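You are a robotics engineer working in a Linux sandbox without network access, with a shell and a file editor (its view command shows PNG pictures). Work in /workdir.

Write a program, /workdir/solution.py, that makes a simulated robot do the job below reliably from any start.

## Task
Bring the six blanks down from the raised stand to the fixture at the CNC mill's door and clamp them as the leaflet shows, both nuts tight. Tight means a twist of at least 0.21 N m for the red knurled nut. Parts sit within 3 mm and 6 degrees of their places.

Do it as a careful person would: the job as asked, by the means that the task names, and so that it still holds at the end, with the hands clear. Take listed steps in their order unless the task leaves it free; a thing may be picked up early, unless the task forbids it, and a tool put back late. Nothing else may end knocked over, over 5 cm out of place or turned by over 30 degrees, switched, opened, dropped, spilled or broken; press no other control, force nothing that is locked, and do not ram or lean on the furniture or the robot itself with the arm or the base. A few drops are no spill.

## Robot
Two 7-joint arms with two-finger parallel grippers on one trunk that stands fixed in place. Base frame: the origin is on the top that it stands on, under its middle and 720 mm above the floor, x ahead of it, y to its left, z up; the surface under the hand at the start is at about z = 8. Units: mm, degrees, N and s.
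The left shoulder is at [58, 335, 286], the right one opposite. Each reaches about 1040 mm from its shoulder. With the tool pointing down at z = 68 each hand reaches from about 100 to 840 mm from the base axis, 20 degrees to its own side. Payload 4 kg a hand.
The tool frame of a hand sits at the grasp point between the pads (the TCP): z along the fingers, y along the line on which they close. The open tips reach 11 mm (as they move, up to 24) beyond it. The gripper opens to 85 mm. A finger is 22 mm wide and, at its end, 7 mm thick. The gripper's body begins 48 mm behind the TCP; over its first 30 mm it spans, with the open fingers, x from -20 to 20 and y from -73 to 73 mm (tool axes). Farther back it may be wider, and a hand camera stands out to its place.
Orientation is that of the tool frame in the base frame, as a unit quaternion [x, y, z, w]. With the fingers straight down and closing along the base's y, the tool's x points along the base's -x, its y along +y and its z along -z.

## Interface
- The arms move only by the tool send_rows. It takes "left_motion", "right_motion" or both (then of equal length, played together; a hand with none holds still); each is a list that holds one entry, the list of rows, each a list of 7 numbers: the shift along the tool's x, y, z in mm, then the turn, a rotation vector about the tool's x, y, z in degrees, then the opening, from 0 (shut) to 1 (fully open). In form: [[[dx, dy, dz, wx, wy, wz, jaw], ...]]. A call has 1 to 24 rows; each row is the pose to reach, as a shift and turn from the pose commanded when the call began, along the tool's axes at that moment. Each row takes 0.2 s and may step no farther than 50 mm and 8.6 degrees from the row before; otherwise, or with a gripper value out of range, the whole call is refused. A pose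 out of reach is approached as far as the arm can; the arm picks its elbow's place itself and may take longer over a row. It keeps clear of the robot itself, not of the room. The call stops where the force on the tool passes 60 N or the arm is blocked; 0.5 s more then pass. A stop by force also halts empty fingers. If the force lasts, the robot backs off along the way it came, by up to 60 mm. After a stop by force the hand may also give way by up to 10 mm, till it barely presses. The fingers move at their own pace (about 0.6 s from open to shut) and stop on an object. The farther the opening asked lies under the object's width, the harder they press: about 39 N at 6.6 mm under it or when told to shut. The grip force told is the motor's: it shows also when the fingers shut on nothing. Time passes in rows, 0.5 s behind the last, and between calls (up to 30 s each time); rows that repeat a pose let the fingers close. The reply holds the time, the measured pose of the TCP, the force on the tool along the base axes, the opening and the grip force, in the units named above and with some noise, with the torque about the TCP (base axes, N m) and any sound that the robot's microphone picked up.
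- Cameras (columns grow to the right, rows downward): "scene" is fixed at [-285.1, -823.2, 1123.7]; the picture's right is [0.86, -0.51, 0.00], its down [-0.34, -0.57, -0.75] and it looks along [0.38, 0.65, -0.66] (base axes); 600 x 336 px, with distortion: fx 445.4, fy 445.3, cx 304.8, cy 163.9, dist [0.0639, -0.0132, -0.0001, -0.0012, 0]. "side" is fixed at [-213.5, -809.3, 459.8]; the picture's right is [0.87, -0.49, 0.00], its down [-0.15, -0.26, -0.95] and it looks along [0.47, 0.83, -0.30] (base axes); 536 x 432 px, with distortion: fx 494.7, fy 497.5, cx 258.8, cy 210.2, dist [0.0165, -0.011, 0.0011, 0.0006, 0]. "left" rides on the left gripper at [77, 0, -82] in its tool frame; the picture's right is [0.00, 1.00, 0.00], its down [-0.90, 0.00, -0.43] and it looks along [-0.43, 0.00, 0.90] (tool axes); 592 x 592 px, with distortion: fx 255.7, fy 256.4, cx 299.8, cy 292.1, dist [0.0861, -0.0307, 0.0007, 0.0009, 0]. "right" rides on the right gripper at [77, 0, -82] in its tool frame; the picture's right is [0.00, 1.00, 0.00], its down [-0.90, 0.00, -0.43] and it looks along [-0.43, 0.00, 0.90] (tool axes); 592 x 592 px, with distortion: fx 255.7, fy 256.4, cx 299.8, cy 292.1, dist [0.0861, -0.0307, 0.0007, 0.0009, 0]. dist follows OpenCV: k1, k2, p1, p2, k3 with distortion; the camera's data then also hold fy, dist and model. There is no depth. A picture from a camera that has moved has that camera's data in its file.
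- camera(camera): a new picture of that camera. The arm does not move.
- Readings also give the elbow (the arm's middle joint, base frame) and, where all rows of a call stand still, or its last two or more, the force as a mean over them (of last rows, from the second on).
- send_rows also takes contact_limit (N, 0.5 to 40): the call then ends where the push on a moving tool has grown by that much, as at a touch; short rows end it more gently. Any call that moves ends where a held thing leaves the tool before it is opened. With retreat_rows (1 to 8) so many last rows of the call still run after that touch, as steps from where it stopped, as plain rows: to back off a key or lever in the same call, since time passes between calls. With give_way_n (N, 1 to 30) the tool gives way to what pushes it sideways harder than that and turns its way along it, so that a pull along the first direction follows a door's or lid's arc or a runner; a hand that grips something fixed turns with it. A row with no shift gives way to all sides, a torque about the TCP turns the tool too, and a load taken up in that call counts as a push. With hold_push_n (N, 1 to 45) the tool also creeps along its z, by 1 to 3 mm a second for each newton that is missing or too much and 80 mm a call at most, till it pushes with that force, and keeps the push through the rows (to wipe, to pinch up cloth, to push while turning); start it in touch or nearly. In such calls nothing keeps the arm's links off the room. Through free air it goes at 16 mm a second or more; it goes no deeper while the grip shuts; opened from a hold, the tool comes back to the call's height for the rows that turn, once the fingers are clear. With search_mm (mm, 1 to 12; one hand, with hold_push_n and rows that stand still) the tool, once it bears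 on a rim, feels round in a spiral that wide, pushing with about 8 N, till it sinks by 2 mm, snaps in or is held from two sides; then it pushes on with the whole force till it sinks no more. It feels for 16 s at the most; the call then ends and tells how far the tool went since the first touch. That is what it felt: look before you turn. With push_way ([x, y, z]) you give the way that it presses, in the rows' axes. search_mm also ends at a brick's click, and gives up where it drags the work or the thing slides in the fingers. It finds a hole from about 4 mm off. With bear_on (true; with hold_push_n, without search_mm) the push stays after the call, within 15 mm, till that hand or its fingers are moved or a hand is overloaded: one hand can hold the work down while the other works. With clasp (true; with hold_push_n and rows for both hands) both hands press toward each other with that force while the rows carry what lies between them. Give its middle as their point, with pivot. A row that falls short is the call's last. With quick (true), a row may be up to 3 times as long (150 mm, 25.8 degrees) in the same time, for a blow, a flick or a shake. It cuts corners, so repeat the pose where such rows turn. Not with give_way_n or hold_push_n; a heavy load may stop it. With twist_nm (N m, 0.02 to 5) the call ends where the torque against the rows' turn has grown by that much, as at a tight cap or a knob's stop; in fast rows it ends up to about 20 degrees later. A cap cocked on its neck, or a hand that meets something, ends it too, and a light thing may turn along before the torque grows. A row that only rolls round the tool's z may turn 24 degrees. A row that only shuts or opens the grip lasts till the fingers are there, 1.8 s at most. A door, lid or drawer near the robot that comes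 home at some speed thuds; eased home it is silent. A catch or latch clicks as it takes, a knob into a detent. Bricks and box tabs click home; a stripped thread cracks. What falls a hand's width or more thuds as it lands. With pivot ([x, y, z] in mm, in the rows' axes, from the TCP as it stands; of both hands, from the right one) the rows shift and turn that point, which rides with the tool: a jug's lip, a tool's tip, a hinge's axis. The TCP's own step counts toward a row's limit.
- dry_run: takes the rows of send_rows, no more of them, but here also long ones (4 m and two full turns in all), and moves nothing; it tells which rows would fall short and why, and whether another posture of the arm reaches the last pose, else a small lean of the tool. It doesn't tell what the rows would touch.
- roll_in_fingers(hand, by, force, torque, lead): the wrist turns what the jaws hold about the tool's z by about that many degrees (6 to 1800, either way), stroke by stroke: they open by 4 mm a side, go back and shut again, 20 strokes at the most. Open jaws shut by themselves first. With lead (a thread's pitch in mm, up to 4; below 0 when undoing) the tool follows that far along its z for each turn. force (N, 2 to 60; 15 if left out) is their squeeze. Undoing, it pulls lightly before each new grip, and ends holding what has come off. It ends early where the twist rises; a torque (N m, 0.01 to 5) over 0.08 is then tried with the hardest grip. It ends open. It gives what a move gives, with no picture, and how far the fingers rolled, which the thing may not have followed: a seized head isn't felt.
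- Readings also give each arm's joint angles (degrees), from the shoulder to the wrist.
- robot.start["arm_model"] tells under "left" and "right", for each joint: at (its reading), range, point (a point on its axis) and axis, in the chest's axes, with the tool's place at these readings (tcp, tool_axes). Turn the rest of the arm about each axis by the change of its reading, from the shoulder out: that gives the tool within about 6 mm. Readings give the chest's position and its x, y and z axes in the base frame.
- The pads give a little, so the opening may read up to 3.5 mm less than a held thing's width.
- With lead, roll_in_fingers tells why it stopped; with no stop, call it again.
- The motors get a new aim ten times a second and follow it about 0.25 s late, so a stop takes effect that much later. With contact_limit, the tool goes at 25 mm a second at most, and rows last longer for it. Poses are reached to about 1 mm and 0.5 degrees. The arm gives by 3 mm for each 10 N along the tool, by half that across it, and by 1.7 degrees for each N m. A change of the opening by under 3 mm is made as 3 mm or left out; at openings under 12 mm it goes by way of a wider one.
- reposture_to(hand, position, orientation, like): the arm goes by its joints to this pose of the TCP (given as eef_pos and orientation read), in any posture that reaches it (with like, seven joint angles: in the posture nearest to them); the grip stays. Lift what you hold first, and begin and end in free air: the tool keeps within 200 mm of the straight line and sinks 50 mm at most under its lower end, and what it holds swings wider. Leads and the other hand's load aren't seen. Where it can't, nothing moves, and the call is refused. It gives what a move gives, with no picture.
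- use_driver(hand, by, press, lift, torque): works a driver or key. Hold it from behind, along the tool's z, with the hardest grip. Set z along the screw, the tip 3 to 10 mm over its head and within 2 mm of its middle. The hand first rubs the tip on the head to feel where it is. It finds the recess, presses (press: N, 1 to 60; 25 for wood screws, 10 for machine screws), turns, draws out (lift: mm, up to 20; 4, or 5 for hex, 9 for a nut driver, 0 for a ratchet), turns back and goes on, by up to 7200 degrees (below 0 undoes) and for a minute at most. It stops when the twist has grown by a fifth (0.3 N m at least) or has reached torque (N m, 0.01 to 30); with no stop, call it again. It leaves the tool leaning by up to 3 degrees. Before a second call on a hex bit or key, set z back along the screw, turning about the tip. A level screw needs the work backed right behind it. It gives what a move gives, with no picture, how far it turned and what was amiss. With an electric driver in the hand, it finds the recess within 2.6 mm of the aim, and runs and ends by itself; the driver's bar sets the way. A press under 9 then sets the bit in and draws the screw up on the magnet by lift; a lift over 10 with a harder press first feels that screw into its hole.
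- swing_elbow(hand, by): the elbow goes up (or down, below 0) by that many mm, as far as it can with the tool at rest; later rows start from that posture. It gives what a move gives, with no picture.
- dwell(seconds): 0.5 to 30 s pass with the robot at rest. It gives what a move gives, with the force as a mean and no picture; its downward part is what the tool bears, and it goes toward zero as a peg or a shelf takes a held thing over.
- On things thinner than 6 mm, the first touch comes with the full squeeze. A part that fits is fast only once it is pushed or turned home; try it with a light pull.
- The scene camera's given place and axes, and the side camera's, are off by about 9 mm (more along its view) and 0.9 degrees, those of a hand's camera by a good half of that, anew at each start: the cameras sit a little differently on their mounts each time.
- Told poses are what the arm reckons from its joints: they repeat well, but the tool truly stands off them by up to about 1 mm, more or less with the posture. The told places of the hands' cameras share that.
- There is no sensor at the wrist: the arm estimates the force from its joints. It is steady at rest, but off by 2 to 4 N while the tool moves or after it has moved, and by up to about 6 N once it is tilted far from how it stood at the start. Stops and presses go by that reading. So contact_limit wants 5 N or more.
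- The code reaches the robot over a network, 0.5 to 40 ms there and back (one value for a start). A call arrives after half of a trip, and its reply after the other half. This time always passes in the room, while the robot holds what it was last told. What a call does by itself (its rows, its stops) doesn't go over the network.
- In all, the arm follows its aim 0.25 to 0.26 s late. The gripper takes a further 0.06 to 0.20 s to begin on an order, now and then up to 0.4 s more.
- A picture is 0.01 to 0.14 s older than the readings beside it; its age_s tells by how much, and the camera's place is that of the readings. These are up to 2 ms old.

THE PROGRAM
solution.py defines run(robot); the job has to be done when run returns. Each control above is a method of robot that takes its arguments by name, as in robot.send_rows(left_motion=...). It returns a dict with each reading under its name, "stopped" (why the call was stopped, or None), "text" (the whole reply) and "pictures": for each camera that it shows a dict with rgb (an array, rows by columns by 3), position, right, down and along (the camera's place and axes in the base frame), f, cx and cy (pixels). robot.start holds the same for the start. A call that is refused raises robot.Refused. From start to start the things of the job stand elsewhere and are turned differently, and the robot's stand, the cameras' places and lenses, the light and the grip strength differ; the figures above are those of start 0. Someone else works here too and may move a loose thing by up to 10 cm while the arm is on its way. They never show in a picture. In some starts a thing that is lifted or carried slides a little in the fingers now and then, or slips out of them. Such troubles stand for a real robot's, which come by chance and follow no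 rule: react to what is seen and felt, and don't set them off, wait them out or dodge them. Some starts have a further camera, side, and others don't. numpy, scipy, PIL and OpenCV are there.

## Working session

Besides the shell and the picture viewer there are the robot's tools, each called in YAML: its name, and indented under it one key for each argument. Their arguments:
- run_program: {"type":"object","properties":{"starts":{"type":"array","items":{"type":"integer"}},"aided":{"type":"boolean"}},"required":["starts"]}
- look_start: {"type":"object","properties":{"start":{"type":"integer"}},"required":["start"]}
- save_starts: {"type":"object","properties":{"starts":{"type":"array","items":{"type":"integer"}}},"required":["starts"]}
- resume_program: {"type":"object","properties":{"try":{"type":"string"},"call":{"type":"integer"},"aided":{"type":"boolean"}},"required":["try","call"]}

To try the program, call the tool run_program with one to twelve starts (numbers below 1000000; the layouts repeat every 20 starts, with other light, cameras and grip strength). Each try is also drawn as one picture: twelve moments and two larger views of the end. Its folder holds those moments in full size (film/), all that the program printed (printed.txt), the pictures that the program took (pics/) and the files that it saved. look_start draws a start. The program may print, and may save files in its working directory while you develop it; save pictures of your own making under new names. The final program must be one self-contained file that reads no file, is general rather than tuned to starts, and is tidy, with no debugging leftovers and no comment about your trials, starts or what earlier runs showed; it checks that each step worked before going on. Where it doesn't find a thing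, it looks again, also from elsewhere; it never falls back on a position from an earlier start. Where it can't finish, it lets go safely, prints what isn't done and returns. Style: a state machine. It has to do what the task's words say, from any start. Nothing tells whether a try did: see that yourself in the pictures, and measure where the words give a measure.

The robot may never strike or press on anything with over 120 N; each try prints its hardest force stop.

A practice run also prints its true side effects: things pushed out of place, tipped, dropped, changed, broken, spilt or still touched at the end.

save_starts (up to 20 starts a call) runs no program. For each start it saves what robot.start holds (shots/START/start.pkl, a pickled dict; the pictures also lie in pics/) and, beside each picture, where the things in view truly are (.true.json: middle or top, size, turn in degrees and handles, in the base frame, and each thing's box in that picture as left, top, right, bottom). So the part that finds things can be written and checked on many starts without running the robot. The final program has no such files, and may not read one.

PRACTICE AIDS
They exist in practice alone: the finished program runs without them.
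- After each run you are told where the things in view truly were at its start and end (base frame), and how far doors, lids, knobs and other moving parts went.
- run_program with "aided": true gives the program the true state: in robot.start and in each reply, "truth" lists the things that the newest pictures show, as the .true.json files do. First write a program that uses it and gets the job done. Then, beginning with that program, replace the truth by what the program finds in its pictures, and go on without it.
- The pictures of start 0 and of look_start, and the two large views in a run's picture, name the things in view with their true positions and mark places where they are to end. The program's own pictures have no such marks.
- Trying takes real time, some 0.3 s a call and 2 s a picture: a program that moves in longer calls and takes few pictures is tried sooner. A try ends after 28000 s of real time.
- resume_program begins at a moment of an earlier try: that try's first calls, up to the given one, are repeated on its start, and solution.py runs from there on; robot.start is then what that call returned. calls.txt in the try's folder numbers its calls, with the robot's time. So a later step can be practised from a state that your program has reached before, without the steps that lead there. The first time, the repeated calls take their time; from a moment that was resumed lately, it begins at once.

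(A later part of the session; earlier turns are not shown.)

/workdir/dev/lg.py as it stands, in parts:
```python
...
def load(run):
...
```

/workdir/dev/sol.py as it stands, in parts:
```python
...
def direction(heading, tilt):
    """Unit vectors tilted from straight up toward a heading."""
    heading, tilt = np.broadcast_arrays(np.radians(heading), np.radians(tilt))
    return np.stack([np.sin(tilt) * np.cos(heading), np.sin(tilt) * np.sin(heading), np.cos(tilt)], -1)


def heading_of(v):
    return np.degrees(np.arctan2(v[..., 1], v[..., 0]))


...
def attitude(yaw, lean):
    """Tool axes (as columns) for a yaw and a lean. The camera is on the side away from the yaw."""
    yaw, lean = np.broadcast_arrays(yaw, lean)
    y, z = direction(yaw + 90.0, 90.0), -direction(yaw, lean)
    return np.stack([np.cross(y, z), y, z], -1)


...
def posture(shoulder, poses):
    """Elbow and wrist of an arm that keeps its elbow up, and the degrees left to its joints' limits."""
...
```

```bash
cd /workdir/dev && cat > k1.py <<'EOF'
from sol import *
import pickle,re,glob
np.set_printoptions(suppress=True,precision=2,linewidth=200)
d=pickle.load(open('../shots/3/start.pkl','rb'))
for s in ('left','right'):
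    m=d['arm_model'][s]; print(s,np.array(m['at']),np.array(m['range']).tolist()); print(np.c_[m['point'],m['axis']])
def angles(shoulder,poses):
    axes = attitude(poses[..., 3], poses[..., 4])
    elbow,wrist,_=posture(shoulder,poses)
    h=heading_of(wrist-shoulder); o=direction(h,90.)
    q2=np.degrees(np.arctan2((elbow-shoulder)@o,(elbow-shoulder)[2])); q24=np.degrees(np.arctan2((wrist-elbow)@o,(wrist-elbow)[2]))
    R=Rotation.from_euler('ZY',[h,q24],degrees=True).inv()*Rotation.from_matrix(axes)
    return np.array([h,q2,0,q24-q2,*R.as_euler('ZYZ',degrees=True)])
n={'l':0,'r':0}
for f in glob.glob('../runs/010_start2[145]/printed.txt'):
  for l in open(f):
    m=re.match(r'  [\d.]+ ([lr]) \[(.*?)\].* q\[(.*?)\] el(\d+)',l)
    if m and int(m[4])<4 and 'twist' not in l and n[m[1]]<40:
        n[m[1]]+=1
        if n[m[1]]%8==0: print(m[1],m[3],angles(np.array([60,330 if m[1]=='l' else -330,286]),np.array(m[2].split(),float)).round())
EOF
python3 k1.py; grep -B8 -m1 "APPROACH: the steel" ../runs/010_start22/printed.txt | cut -c1-300
```

```text
left [-77.35   4.19  13.88  85.34  -1.02  90.46 -88.88] [[-175.0, 175.0], [-126.0, 126.0], [-175.0, 175.0], [2.0, 145.0], [-175.0, 175.0], [-117.0, 117.0], [-175.0, 175.0]]
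[[  60.    330.   -128.3     0.      0.     -1.  ]
 [  54.8   331.2     0.     -0.98    0.22    0.  ]
 [  51.9   347.6   209.9     0.02    0.07    1.  ]
 [  61.6   362.7   419.6    -1.     -0.02    0.02]
 [  63.7   571.2   421.6    -0.02    1.      0.01]
 [  61.7   677.1   422.7    -1.     -0.02   -0.  ]
 [  61.9   677.5   255.2     0.      0.     -1.  ]]
right [ 50.89  22.28   4.51  71.58  -1.66  86.27 133.46] [[-175.0, 175.0], [-126.0, 126.0], [-175.0, 175.0], [2.0, 145.0], [-175.0, 175.0], [-117.0, 117.0], [-175.0, 175.0]]
[[  60.   -330.   -128.3     0.      0.      1.  ]
 [  64.2  -333.4     0.     -0.78    0.63    0.  ]
 [ 119.4  -275.5   194.7    -0.24   -0.29   -0.93]
 [ 165.1  -209.3   389.2    -0.73    0.69   -0.03]
 [ 303.4   -53.8   375.2    -0.69   -0.72    0.07]
 [ 375.9    23.1   368.2    -0.73    0.69   -0.  ]
 [ 375.7    23.    200.8     0.      0.      1.  ]]
l  -5   2  18 135  37  39 -95 [ 23.   2.   0. 134.  38.  40.  84.]
r  76  65   6  30 -16  75  44 [ 74.  65.   0.  29.  10.  74. 138.]
r  18  -9  -3 113  -1  76  99 [ 22. -10.   0. 113.   0.  76.  82.]
  97.3 l [239.2 492.8 168.4  74.9  26. ] w85.3 g0.1 F[-0.8 -1.5  0.8] Tz0.0 q[-60  20  -7 114  -8  70 162] el21  
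  PIC 19
  THERE True [-0.  -0.6 -0.8] eig0.082 m0.84t1 m0.84t1 steel[249.5 415.7  89. ] tilt0@0 m0.00 <steel err[ 0.5 -0.3 -0. ] t0>
== CHOOSE t=97.3 call=78 wall=248 steel blank 3
== APPROACH t=97.3 call=78 wall=248 steel blank 3
  99.6 l [204.  692.8 182.1 109.8  24.8] w44.3 g0.0 F[-0.3 -1.5 -1.1] Tz0.02 q[-76  33   4  87 -14  82 155] el4  
  PIC 20
  FOUND 0.4s brass[204.1 692.7 122. ] tilt0@-71 m0.91 <steel err[ 0.1 -0.3 -0. ] t0> | brass[276.4 692.9 122. ] tilt0@-122 m0.83 <brass err[ 0.4 -0.1 -0. ] t0>
APPROACH: the steel blank is not as it was last seen
```

```bash
cd /workdir; ls; wc -l src/*; cat src/a_head.py src/c_space.py
```

```text
dev
pics
runs
shots
solution.py
src
src_009
start0
v
  180 src/a_head.py
  394 src/b_vision.py
  226 src/c_space.py
   99 src/d_arm.py
  509 src/e_job.py
 1408 total
"""Loads the mill's fixture as its leaflet shows: three steel blanks, three brass blanks, two bell
clamps, two knurled nuts, in that order, and tightens the nuts.

Everything is found with the hand cameras, which are first calibrated on the fixture's pockets.
A hand pose is (x, y, z, yaw, lean): the pinch point between the fingertips, the heading, and how
far the wrist leans toward that heading. The fingers always close along a level line.
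Units: mm, degrees, N, N m.
"""
import itertools
from contextlib import suppress
from dataclasses import dataclass
from enum import Enum, auto
from functools import cached_property

import cv2
import numpy as np
from scipy.ndimage import gaussian_filter, map_coordinates, maximum_filter, uniform_filter
from scipy.optimize import least_squares
from scipy.sparse.csgraph import dijkstra
from scipy.spatial.distance import cdist
from scipy.spatial.transform import Rotation

# ---------------------------------------------------------------------------------------------
# Shapes of the parts, the fixture and the robot
# ---------------------------------------------------------------------------------------------


class Setback(Exception):
    """A step did not work out."""


@dataclass(frozen=True)
class Kind:
    """A turned part. Heights run along its axis from its grip station."""
    name: str
    colour: str
    drums: tuple      # (radius, lower height, upper height), from the foot up
    bore: float       # radius of the hole through it
    width: float      # across the grip station
    rests: tuple      # tilts of its axis at which it may come to lie; flat on its side is the first

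    @property
    def lying_tilt(self):
        return self.rests[0]

    @property
    def opening(self):
        return self.width + 18

    @property
    def let_go(self):
        return self.width + 5

    @property
    def foot(self):
        return self.drums[0][1]

    @property
    def head(self):
        return self.drums[-1][2]

    def rest_height(self, tilt):
        """Height of the grip station over a surface that the part touches at this tilt."""
        sin, cos = np.sin(np.radians(tilt)), np.cos(np.radians(tilt))
        return np.max([r * abs(sin) - h * cos for r, *ends in self.drums for h in ends], axis=0)


SPIGOT = 12.0         # how deep a blank sits in a pocket or in the stand
BLANK_DRUMS = ((12, -34, -22), (20, -22, -16), (13, -16, 12))
STEEL = Kind("steel blank", "grey", BLANK_DRUMS, 0, 26, (104, 16, 34, 70, 90, 140, 180))
BRASS = Kind("brass blank", "yellow", BLANK_DRUMS, 0, 26, STEEL.rests)
CLAMP = Kind("bell clamp", "black", ((21.5, -35, -29), (12, -23, 5)), 4.5, 24, (106, 20, 50, 85, 180))
NUT = Kind("knurled nut", "red", ((9.5, -15, -9), (15, -9, 5)), 4.1, 29.5, (90, 20, 47, 150, 180))
KINDS = (STEEL, BRASS, CLAMP, NUT)

# The fixture's frame: origin on the bench under the plate's middle, x toward the mill.
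PLATE_TOP = 67.0
STUD_TOP = 123.0
RIM_RADIUS = 13.3
STUDS = {STEEL: np.array([0.0, 66.0]), BRASS: np.array([0.0, -66.0])}
AROUND_STUD = np.array([[-18.0, -31.2], [36.0, 0.0], [-18.0, 31.2]])
POCKETS = np.array([stud + offset for stud in STUDS.values() for offset in AROUND_STUD])

PINCH = 16.0          # the pinch point lies this far beyond the TCP
FULL_OPENING = 85.0
UP = np.array([0.0, 0.0, 1.0])


def unit(v):
    return v / np.maximum(np.linalg.norm(v, axis=-1, keepdims=True), 1e-9)


def wrap(angle):
    return (angle + 180.0) % 360.0 - 180.0


def direction(heading, tilt):
    """Unit vectors tilted from straight up toward a heading."""
    heading, tilt = np.broadcast_arrays(np.radians(heading), np.radians(tilt))
    return np.stack([np.sin(tilt) * np.cos(heading), np.sin(tilt) * np.sin(heading), np.cos(tilt)], -1)


def heading_of(v):
    return np.degrees(np.arctan2(v[..., 1], v[..., 0]))


def tilt_of(v):
    return np.degrees(np.arccos(np.clip(v[..., 2], -1, 1)))


def slope(v, yaw):
    """How far a direction tilts from straight up toward a yaw."""
    return np.degrees(np.arctan2(direction(yaw, 90.0) @ v, v[2]))


def attitude(yaw, lean):
    """Tool axes (as columns) for a yaw and a lean. The camera is on the side away from the yaw."""
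    yaw, lean = np.broadcast_arrays(yaw, lean)
    y, z = direction(yaw + 90.0, 90.0), -direction(yaw, lean)
    return np.stack([np.cross(y, z), y, z], -1)


@dataclass
class Frame:
    origin: np.ndarray
    axes: np.ndarray

    @staticmethod
    def level(x, y, z, yaw):
        return Frame(np.array([x, y, z], float), Rotation.from_euler("z", yaw, degrees=True).as_matrix())

    def out(self, points):
        return np.asarray(points) @ self.axes.T + self.origin

    def into(self, points):
        return (np.asarray(points) - self.origin) @ self.axes


@dataclass(eq=False)
class Part:
    kind: Kind
    centre: np.ndarray    # its grip station
    axis: np.ndarray
    match: float = 0.0    # the share of its outline along which the pictures show an edge

    def station(self, height):
        return self.centre + np.multiply.outer(height, self.axis)

    @property
    def middle(self):
        return self.station((self.kind.foot + self.kind.head) / 2)

    @property
    def is_upright(self):
        return tilt_of(self.axis) < 7

    @property
    def grip_angle(self):
        """For a part given in the tool frame: the lean of the hand at which it stands upright."""
        return np.degrees(np.arctan2(self.axis[0], -self.axis[2]))

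    def distance(self, point):
        return np.linalg.norm(self.centre - point)

    def is_apart(self, other):
        return np.linalg.norm(self.middle - other.middle) > 22

    def seen_from(self, frame):
        return Part(self.kind, frame.into(self.centre), self.axis @ frame.axes, self.match)


def finger_joints(opening):
    """(y, z) in the tool frame of one finger's tip, its two knuckles and its crank's end."""
    y = opening / 2 + 7.8
    swing = np.arcsin((y - 12.7) / 57.15)
    z = -77 + 57.15 * np.cos(swing)
    crank = (30.6 + 31.8 * np.sin(swing + 0.97), -83.4 + 31.8 * np.cos(swing + 0.97))
    return np.array([(opening / 2, z + 45), (y, z), (y + 17.9, z - 6.5), crank])




# ---------------------------------------------------------------------------------------------
# Room for the arms
# ---------------------------------------------------------------------------------------------

# Boxes (low corner, high corner) in the fixture's frame, which the mill and its slide share.
SURFACES = [((-2000, -2000, -50), (2000, 2000, 0)),           # bench
            ((-93, -138, 0), (182, 138, 8)),                  # base of the slide
            ((-85, -97, 0), (192, -77, 42)),                  # its runners
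            ((-85, 77, 0), (192, 97, 42)),
            ((-67, -133.5, 0), (67, 133.5, PLATE_TOP))]       # fixture plate
MILL = [((199, -302, 0), (700, 515, 505)),                    # housing
        ((187, -195, 0), (250, 515, 32)),                     # door rail
        ((185, 145, 0), (250, 515, 435)),                     # open door
        ((148, 155, 190), (250, 180, 400)),                   # its handle
        ((188, -302, 110), (250, -170, 480)),                 # keypad
        ((164, -268, 154), (250, -204, 218)),                 # emergency stop
        ((170, -500, 0), (500, -302, 80)),                    # room for the leaflet beside the mill
        ((130, -900, 0), (500, -500, 80)),
        ((195, -900, 0), (500, -302, 330))]
# Rods (end, end, radius) in the base frame: the robot's camera mast.
MAST = [((0, 0, 0), (0, 0, 52), 48), ((0, 0, 0), (0, 0, 110), 25),
        ((-105, 0, 108), (57, 0, 108), 32), ((-10, 0, 110), (-150, 0, 800), 20)]
STAND_TOP = 100.0
TALLEST_PART = 46.0
UPPER_ARM, FOREARM, HAND = 421.0, 315.0, 309.6


class Cell:
    """The things that stand fast round the fixture."""

    def __init__(self, fixture, shoulders):
        self.fixture = fixture
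        self.surfaces = list(SURFACES)
        self.rods = MAST + [(*fixture.out([(*stud, 0), (*stud, STUD_TOP)]), 4) for stud in STUDS.values()]
        for x, y, z in shoulders:
            self.rods += [((x, y, 0), (x, y, z), 48), ((x, y, z - 55), (x, y, z + 55), 60)]

    def ground(self, points):
        """Height of the surface under each point."""
        flat = self.fixture.into(points)[..., :2]
        return np.max([high[2] * ((flat > low[:2]) & (flat < high[:2])).all(-1)
                       for low, high in self.surfaces], axis=0)

    def spots(self, eye, middle, reach):
        """A fine grid of the places near `middle` on which a part would be in sight of the eye."""
        x, y = np.mgrid[-reach:reach:2.0, -reach:reach:2.0].reshape(2, -1)
        spots = np.column_stack([x + middle[0], y + middle[1], 0 * x])
        spots = spots[(spots[:, 0] > -60) & (self.fixture.into(spots)[:, 0] < 260)]
        spots[:, 2] = self.ground(spots)
        for level in (PLATE_TOP, STAND_TOP):
            tops = spots + 20 * UP
            passing = tops + (eye - tops) * ((level - tops[:, 2]) / (eye[2] - tops[:, 2]))[:, None]
            spots = spots[(tops[:, 2] > level) | (self.ground(passing) < level)]
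        return spots

    def solids(self, rods, cushion=0.0):
        """Everything a hand could meet. A cushion raises the surfaces, for parts not yet seen."""
        raised = np.array(self.surfaces, float) + [(0, 0, 0), (0, 0, cushion)]
        return Solids(self.fixture, np.concatenate([raised, MILL]), self.rods + rods)


class Solids:
    def __init__(self, frame, boxes, rods):
        self.frame, self.boxes = frame, boxes
        first, last, self.radii = (np.array(column, float) for column in zip(*rods))
        self.middles, self.axes = (first + last) / 2, unit(last - first)
        self.halves = np.linalg.norm(last - first, axis=1) / 2

    def gap(self, points):
        """Each point's distance from the nearest solid; below zero inside one."""
        flat = points.reshape(-1, 3)
        along = flat @ self.axes.T - (self.middles * self.axes).sum(1)
        across = np.sqrt(np.maximum(cdist(flat, self.middles, "sqeuclidean") - along ** 2, 0))
        gap = self.outside(np.abs(along) - self.halves, across - self.radii).min(1)
        local = self.frame.into(flat)
        for low, high in self.boxes:
            gap = np.minimum(gap, self.outside(*np.maximum(low - local, local - high).T))
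        return gap.reshape(points.shape[:-1])

    @staticmethod
    def outside(*excesses):
        return np.sqrt(sum(np.maximum(e, 0) ** 2 for e in excesses)) + np.minimum(np.max(excesses, 0), 0)


def rods_of(parts):
    return [(*part.station(np.array(ends)), r) for part in parts for r, *ends in part.kind.drums]


def hand_spheres(opening, load=None):
    """Spheres (x, y, z, radius) in the tool frame that wrap the hand and what it carries."""
    tip, inner, outer, crank = finger_joints(opening)
    quarter = [(x, *(tip + (3.5, -z)), 4.2) for x in (2.5, 7.5) for z in (3.8, 12, 22)]
    quarter += [(4, *(tip + (9, -31)), 9.5), (11, *inner, 11), (6, *outer, 13), (6, *crank, 15)]
    spheres = [(a * x, b * y, z, r) for x, y, z, r in quarter for a in (-1, 1) for b in (-1, 1)]
    spheres += [(0, -16, -72, 26), (0, 16, -72, 26), (-42, 0, -103, 29), (83, 0, -94, 28),
                (55, 0, -120, 24), (62, -30, -152, 25), (62, 30, -152, 25)]
    spheres += [(0, 0, z, 47) for z in (-120, -155, -190, -225)] + [(0, 0, -265, 58), (0, 0, -HAND, 66)]
    if load:
        spheres += [(*load.station(h), r) for r, *ends in load.kind.drums for h in ends if h > load.kind.foot]
    return np.array(spheres, float)


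def posture(shoulder, poses):
    """Elbow and wrist of an arm that keeps its elbow up, and the degrees left to its joints' limits."""
    axes = attitude(poses[..., 3], poses[..., 4])
    wrist = poses[..., :3] - (PINCH + HAND) * axes[..., 2]
    span = np.linalg.norm(wrist - shoulder, axis=-1, keepdims=True)
    out = (wrist - shoulder) / span
    side = unit(np.cross(UP, out))
    along = np.clip((span ** 2 + UPPER_ARM ** 2 - FOREARM ** 2) / (2 * span), 0, UPPER_ARM)
    elbow = shoulder + along * out + np.sqrt(UPPER_ARM ** 2 - along ** 2) * np.cross(out, side)
    forearm = unit(wrist - elbow)
    hinge = unit(np.cross(forearm, axes[..., 2]))
    bend, twist, pitch, roll = (
        np.degrees(np.arccos(np.clip((a * b).sum(-1), -1, 1)))
        for a, b in ((unit(elbow - shoulder), forearm), (side, hinge), (forearm, axes[..., 2]),
                     (-hinge, axes[..., 1])))
    swing = np.abs(heading_of(out))
    play = [bend - 22, 2 * (143 - bend), 100 - twist, pitch - 12, 112 - pitch, 174 - roll, 140 - swing]
    return elbow, wrist, np.min(play, axis=0)


def in_steps(waypoints, shift, turn):
    """The poses after the first waypoint, in steps of at most that shift and that turn."""
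    steps = []
    for a, b in itertools.pairwise(np.asarray(waypoints, float)):
        count = max(np.linalg.norm((b - a)[:3]) / shift, np.linalg.norm((b - a)[3:]) / turn, 1e-9)
        steps.append(np.linspace(a, b, int(np.ceil(count)) + 1)[1:])
    return np.concatenate(steps)


def raised(poses, by):
    return poses + np.multiply.outer(by, (0, 0, 1, 0, 0))


def turned(pose, clockwise):
    return pose - np.array([0, 0, 0, clockwise, 0])


def ranked(poses, costs):
    return poses[np.argsort(costs)[:np.isfinite(costs).sum()]]


def turning_room(poses, costs):
    """For rings of poses over all YAWS: how far the hand can turn clockwise from each."""
    yaws, able = poses[:, 3].reshape(-1, len(YAWS)), np.isfinite(costs).reshape(-1, len(YAWS))
    room, free = np.zeros(yaws.shape), able.copy()
    for step in range(1, len(YAWS)):
        free &= np.roll(able, step, 1) & (np.roll(yaws, step, 1) < yaws)
        room[free] = YAWS[step]
    return room.ravel()


class Reach:
    """What one arm can do among given solids."""

    def __init__(self, shoulder, solids, opening, load=None):
        self.shoulder, self.solids = shoulder, solids
        self.spheres = hand_spheres(opening, load)

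    def clearance(self, poses):
        elbow, wrist, _ = posture(self.shoulder, poses)
        hand = np.einsum("nij,sj->nsi", attitude(poses[:, 3], poses[:, 4]), self.spheres[:, :3] - PINCH * UP)
        links = [a + share * (elbow - a) for a, shares in ((wrist, (0.2, 0.4, 0.6, 0.8, 1)),
                                                           (self.shoulder, (0.45, 0.65, 0.85)))
                 for share in shares]
        centres = np.concatenate([poses[:, None, :3] + hand, np.stack(links, 1)], 1)
        return (self.solids.gap(centres) - np.append(self.spheres[:, 3], [62] * len(links))).min(1)

    def strain(self, poses, lifts=(0,)):
        """How awkward each pose is, with the straight way up from it: infinite if it won't do."""
        column = np.stack([raised(poses, lift) for lift in lifts])
        play = posture(self.shoulder, column)[2].min(0)
        strain = np.where(play > 0, np.exp(-np.abs(play) / 8), np.inf)
        for level in column:
            able = np.isfinite(strain)
            if able.any():
                gap = self.clearance(level[able])
                strain[able] += np.where(gap > 0, np.exp(-np.abs(gap) / 8) * 2 / len(lifts), np.inf)
        return strain

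    def route(self, start, goal, seed):
        """Waypoints that keep clear from start to goal, or None: a roadmap checked as it is needed."""
        ends = np.array([start, goal])
        dice = np.random.default_rng(seed)
        between = start + dice.uniform(-0.3, 1.3, (250, 1)).clip(0, 1) * (goal - start)
        between = raised(between, dice.uniform(0, 160, 250)) + dice.normal(0, (50, 50, 0, 25, 12), (250, 5))
        over = [(*end[:2], max(end[2], z), *end[3:]) for end in ends for z in (140, 205, 260)]
        nodes = unwound(self.shoulder, np.concatenate([ends, over, between]))
        end_gaps, end_play = self.clearance(ends), posture(self.shoulder, ends)[2]

        def passable(poses):
            away = cdist(poses * POSE_SCALE, ends * POSE_SCALE)
            wanted_gap = np.minimum((end_gaps - 1 + 0.12 * away).min(1), 14)
            wanted_play = np.minimum((end_play - 1 + 0.01 * away).min(1), 6)
            return (self.clearance(poses) > wanted_gap) & (posture(self.shoulder, poses)[2] > wanted_play)

        nodes = nodes[passable(nodes)]
        lengths = cdist(nodes * POSE_SCALE, nodes * POSE_SCALE) + 20
        for _ in range(600):
            before = dijkstra(lengths, indices=1, return_predecessors=True)[1]
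            path = [0]
            while path[-1] != 1 and before[path[-1]] >= 0:
                path.append(before[path[-1]])
            if path[-1] != 1:
                break
            blocked = [(a, b) for a, b in itertools.pairwise(path)
                       if not passable(in_steps(nodes[[a, b]], 15, 6)).all()]
            if not blocked:
                return nodes[path[1:]]
            for a, b in blocked:
                lengths[a, b] = lengths[b, a] = np.inf
        return None


POSE_SCALE = np.array([1, 1, 1, 3, 4])


def unwound(shoulder, poses):
    """The same poses with yaws counted from the wrist's stop, so that no way between two crosses it."""
    poses = np.array(poses, float)
    stop = heading_of(posture(shoulder, poses)[1] - shoulder)
    poses[..., 3] = stop + (poses[..., 3] - stop) % 360
    return poses
```

```bash
cd /workdir; cat src/d_arm.py; cat dev/shim.py dev/build.sh dev/ed.py
```

```text
# ---------------------------------------------------------------------------------------------
# An arm
# ---------------------------------------------------------------------------------------------


class Arm:
    def __init__(self, robot, side):
        self.robot, self.side = robot, side
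        chest = Frame(np.array(robot.start["chest position"]), np.array(robot.start["chest axes"]).T)
        joints = robot.start["arm_model"][side]["point"]
        self.shoulder = chest.out([*joints[0][:2], joints[1][2]])
        self.mount = np.zeros(6)
        self.fixture = None    # as this arm's own camera and joints place it
        self.load = None       # the part in the fingers, in the tool frame
        self.parked = False
        self.read(robot.start)
        self.aim, self.opening = self.tool, min(self.width, FULL_OPENING)

    def read(self, reply):
        position, orientation, self.width, self.elbow = (
            reply[f"{self.side}_{name}"] for name in ("eef_pos", "orientation", "width", "elbow"))
        self.tool = Frame(np.array(position, float), Rotation.from_quat(orientation).as_matrix())

    @property
    def pose(self):
        yaw = heading_of(self.aim.axes[:, 1]) - 90
        return unwound(self.shoulder, [*self.aim.out(PINCH * UP), yaw, slope(-self.aim.axes[:, 2], yaw)])

    def rods(self):
        tips, flange, wrist = self.tool.out(np.outer((25, -180, -HAND), UP))
        return [(self.shoulder, self.elbow, 55), (self.elbow, wrist, 55), (wrist, flange, 55),
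                (flange, tips, 105)]

    def grips(self, kind):
        return -4.5 < self.width - kind.width < 3

    def view(self, reply):
        return View(reply["pictures"][self.side], self.tool, self.width, self.mount)

    def look(self):
        return self.view(self.robot.camera(camera=self.side))

    def motion(self, poses, openings):
        axes = attitude(poses[:, 3], poses[:, 4])
        turns = Rotation.from_matrix(self.aim.axes.T @ axes).as_rotvec(degrees=True)
        for before, turn in itertools.pairwise(turns):
            if np.linalg.norm(turn - before) > 180:
                turn -= 360 * unit(turn)
        shifts = self.aim.into(poses[:, :3] - PINCH * axes[..., 2])
        return {f"{self.side}_motion": [np.column_stack([shifts, turns, openings / FULL_OPENING]).tolist()]}

    def play(self, poses, opening=None, keep_aim=False, **limits):
        """Runs the poses as rows and returns why they were stopped, if they were. The next rows
        count from the measured pose, unless the hand is held by a fixed thing (`keep_aim`)."""
        openings = np.broadcast_to(self.opening if opening is None else opening, len(poses))
        self.parked = False
        for rows in np.array_split(np.arange(len(poses)), -(-len(poses) // 24)):
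            reply = self.robot.send_rows(**self.motion(poses[rows], openings[rows]), **limits)
            self.read(reply)
            axes = attitude(*poses[rows[-1], 3:])
            self.aim, self.opening = Frame(poses[rows[-1], :3] - PINCH * axes[:, 2], axes), openings[rows[-1]]
            miss = np.linalg.norm(self.aim.out(np.eye(3) * 50) - self.tool.out(np.eye(3) * 50), axis=1).max()
            if reply["stopped"] or miss > 3 or not keep_aim:
                self.aim = self.tool
            if self.load and not self.grips(self.load.kind):
                raise Setback(f"the {self.load.kind.name} slipped")
            if not limits and (reply["stopped"] or miss > 8):
                raise Setback(f"the {self.side} hand did not get to its aim: {reply['stopped']}")
            if reply["stopped"]:
                break
        return reply["stopped"]

    def move(self, *waypoints, shift=38, turn=7, **options):
        steps = in_steps([self.pose, *waypoints], shift, turn)
        return self.play(np.concatenate([steps, steps[-1:]]), **options)

    def creep(self, pose, shift=4):
        """Goes slowly toward a pose till the hand meets something; returns the way left."""
        self.move(pose, shift=shift, contact_limit=12)
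        return np.linalg.norm(self.pose[:3] - pose[:3])

    def set_opening(self, opening):
        self.play(np.array([self.pose] * 2), opening)

    def feel_for_hole(self):
        self.play(np.array([self.pose] * 2), hold_push_n=10, search_mm=5, push_way=(-UP @ self.aim.axes).tolist())

    def can_follow(self, waypoints):
        steps = in_steps([self.pose, *waypoints], 30, 10)
        steps = steps[np.linspace(0, len(steps) - 1, min(len(steps), 24)).astype(int)]
        return "fall short" not in self.robot.dry_run(**self.motion(steps, np.full(len(steps), self.opening)))["text"]

    def keep_elbow_up(self):
        sag = posture(self.shoulder, self.pose)[0][2] - self.elbow[2]
        if sag > 40:
            self.read(self.robot.swing_elbow(hand=self.side, by=float(sag)))
            self.aim = self.tool


# ===== development shim (not part of the final program) =====
import pickle as _pk, time as _tm, traceback as _tb
np.set_printoptions(suppress=True, precision=1, linewidth=220)
_LOG=[]; _S={'state':'', 't':0, 'truth':[], 'n':0}
_KH={'steel':11,'brass':11,'bell ':15,'red k':5}
class _Robot:
    def __init__(s,r): s._r=r; s.start=r.start; s.Refused=r.Refused
    def __getattr__(s,name):
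        f=getattr(s._r,name)
        def call(**k):
            r=f(**k); _S['n']+=1
            if name=='camera':
                _S['truth']=r.get('truth',[]); return r
            if name=='dry_run':
                if 'fall short' in r['text']: print('   DRY',r['text'][:200])
                return r
            sd='left' if 'left_motion' in k or k.get('hand')=='left' else 'right'
            R=Rotation.from_quat(r[sd+'_orientation']).as_matrix(); yaw=heading_of(R[:,1])-90
            p=np.array([*(r[sd+'_eef_pos']+16*R[:,2]),wrap(yaw),slope(-R[:,2],yaw)])
            _S['t']=r['t']
            extra=[l[:170] for l in r['text'].split('\n') if not l.startswith(('t:','left_','right_','chest','left joints','right joints'))]
            extra=[l.split(';')[0] if l.startswith('stopped') and 'asked' in l else l for l in extra]
            o={a:b for a,b in k.items() if 'motion' not in a and a!='push_way'}
            print(f"  {r['t']} {sd[0]} {p} w{r[sd+'_width']} g{r[sd+'_grip_force']} F{np.array(r[sd+'_ft_force'])} Tz{r[sd+'_wrist_torque'][2]} q{np.round(r[sd+'_joint angles']).astype(int)} el{np.linalg.norm(posture(np.array([60,330 if sd=='left' else -330,286.]),p)[0]-r[sd+'_elbow']):.0f}",o or '',extra or '')
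            return r
        return call
def _d(p):
    s=f"{p.kind.name[:5]}{p.centre} tilt{tilt_of(p.axis):.0f}@{heading_of(p.axis):.0f} m{p.match:.2f}"
    T=[t for t in _S['truth'] if t['name'][:5] in _KH]
    if T:
        t=min(T,key=lambda t:np.linalg.norm(t['centre']-p.middle))
        s+=f" <{t['name'][:5]} err{p.middle-t['centre']} t{t['tilt']}>"
    return s
def _wrap():
    g=globals()
    look=Arm.look
    def look2(a):
        r=a.robot.camera(camera=a.side); v=a.view(r)
        print(f"  PIC {len(_LOG)}")
        _LOG.append(dict(state=_S['state'],side=a.side,pic={k:x for k,x in r['pictures'][a.side].items() if k!='rgb'},tool=(a.tool.origin,a.tool.axes),width=a.width,mount=a.mount,truth=r.get('truth'),t=_S['t']))
        return v
    Arm.look=look2
    def tup(p): return (p.kind.name,p.centre,p.axis,p.match)
    fp,fh,it,cc,ss=find_parts,find_held,is_there,calibrate_camera,spot_stand
    def fp2(*a,**k):
        t=_tm.process_time(); o=fp(*a,**k); print(f'  FOUND {_tm.process_time()-t:.1f}s',' | '.join(map(_d,o))); _LOG[-1]['found']=[tup(p) for p in o]; return o
    def fh2(v,l):
        o=fh(v,l); print('  HELD was',l.centre,round(l.grip_angle,1),'now',o.centre,round(o.grip_angle,1),'same' if o is l else '',_d(Part(o.kind,v.tool.out(o.centre),v.tool.axes@o.axis,o.match)),'' if o is l else 'PRIOR '+_d(Part(l.kind,v.tool.out(l.centre),v.tool.axes@l.axis,0))); _LOG[-1]['held']=(tup(l),tup(o)); return o
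    def it2(v,e,*a,**k):
        o=it(v,e,*a,**k); ps=[fit(x,e,(3,3,1,1)) for x in v]; W=np.eye(3)*1e-6; b=np.zeros(3)
        for x,p in zip(v,ps):
            if p.match>.45: s=unit(p.centre-x.eye.origin); A=np.eye(3)-np.outer(s,s); W+=A; b+=A@(p.centre-e.centre)
        print('  THERE',o,np.linalg.solve(W,b),'eig%.3f'%np.linalg.eigvalsh(W)[0],' '.join(f'm{p.match:.2f}t{tilt_of(p.axis):.0f}' for p in ps),_d(e)); _LOG[-1]['expected']=tup(e); return o
    def cc2(v):
        o=cc(v); print('  CAL',o[0].round(2).tolist(),o[1].origin.round(2).tolist(),heading_of(o[1].axes[:,0]).round(2)); _LOG[-1]['cal']=(o[0],o[1].origin,o[1].axes); return o
    def ss2(*a):
        o=ss(*a); print('  STAND',np.array(o).tolist()); return o
    g.update(find_parts=fp2,find_held=fh2,is_there=it2,calibrate_camera=cc2,spot_stand=ss2)
    for st in State:
        n=st.name.lower()
        if hasattr(Job,n):
            def w(self,f=getattr(Job,n),n=st.name):
                _S['state']=n; print(f"== {n} t={_S['t']} call={_S['n']} wall={_tm.time()-_T0:.0f}",self.seat.name if self.seat else '')
                if '_hook' in g: _hook(self,n)
                return f(self)
            setattr(Job,n,w)
_run=run
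def run(robot):
    global _T0
    _T0=_tm.time(); _wrap()
    try: _run(_Robot(robot))
    except Exception: print(_tb.format_exc()); raise
    finally: _pk.dump(_LOG,open('log.pkl','wb'))
#!/bin/bash
# build.sh [dev|final] [extra]
cd /workdir; cat src/[a-y]_*.py > dev/sol.py
[ "$1" = dev ] && cat dev/sol.py dev/shim.py $2 > solution.py
[ "$1" = final ] && cp dev/sol.py solution.py
true
def sub(f,a,b):
    s=open(f).read(); assert s.count(a)==1,(f,a,s.count(a)); open(f,'w').write(s.replace(a,b))
def between(f,a,b,new):
    s=open(f).read(); assert s.count(a)==1,(f,a,s.count(a)); i=s.index(a); j=s.index(b,i) if b else len(s); open(f,'w').write(s[:i]+new+s[j:])
A,V,S,D,J=('/workdir/src/'+n+'.py' for n in ('a_head','b_vision','c_space','d_arm','e_job'))
```

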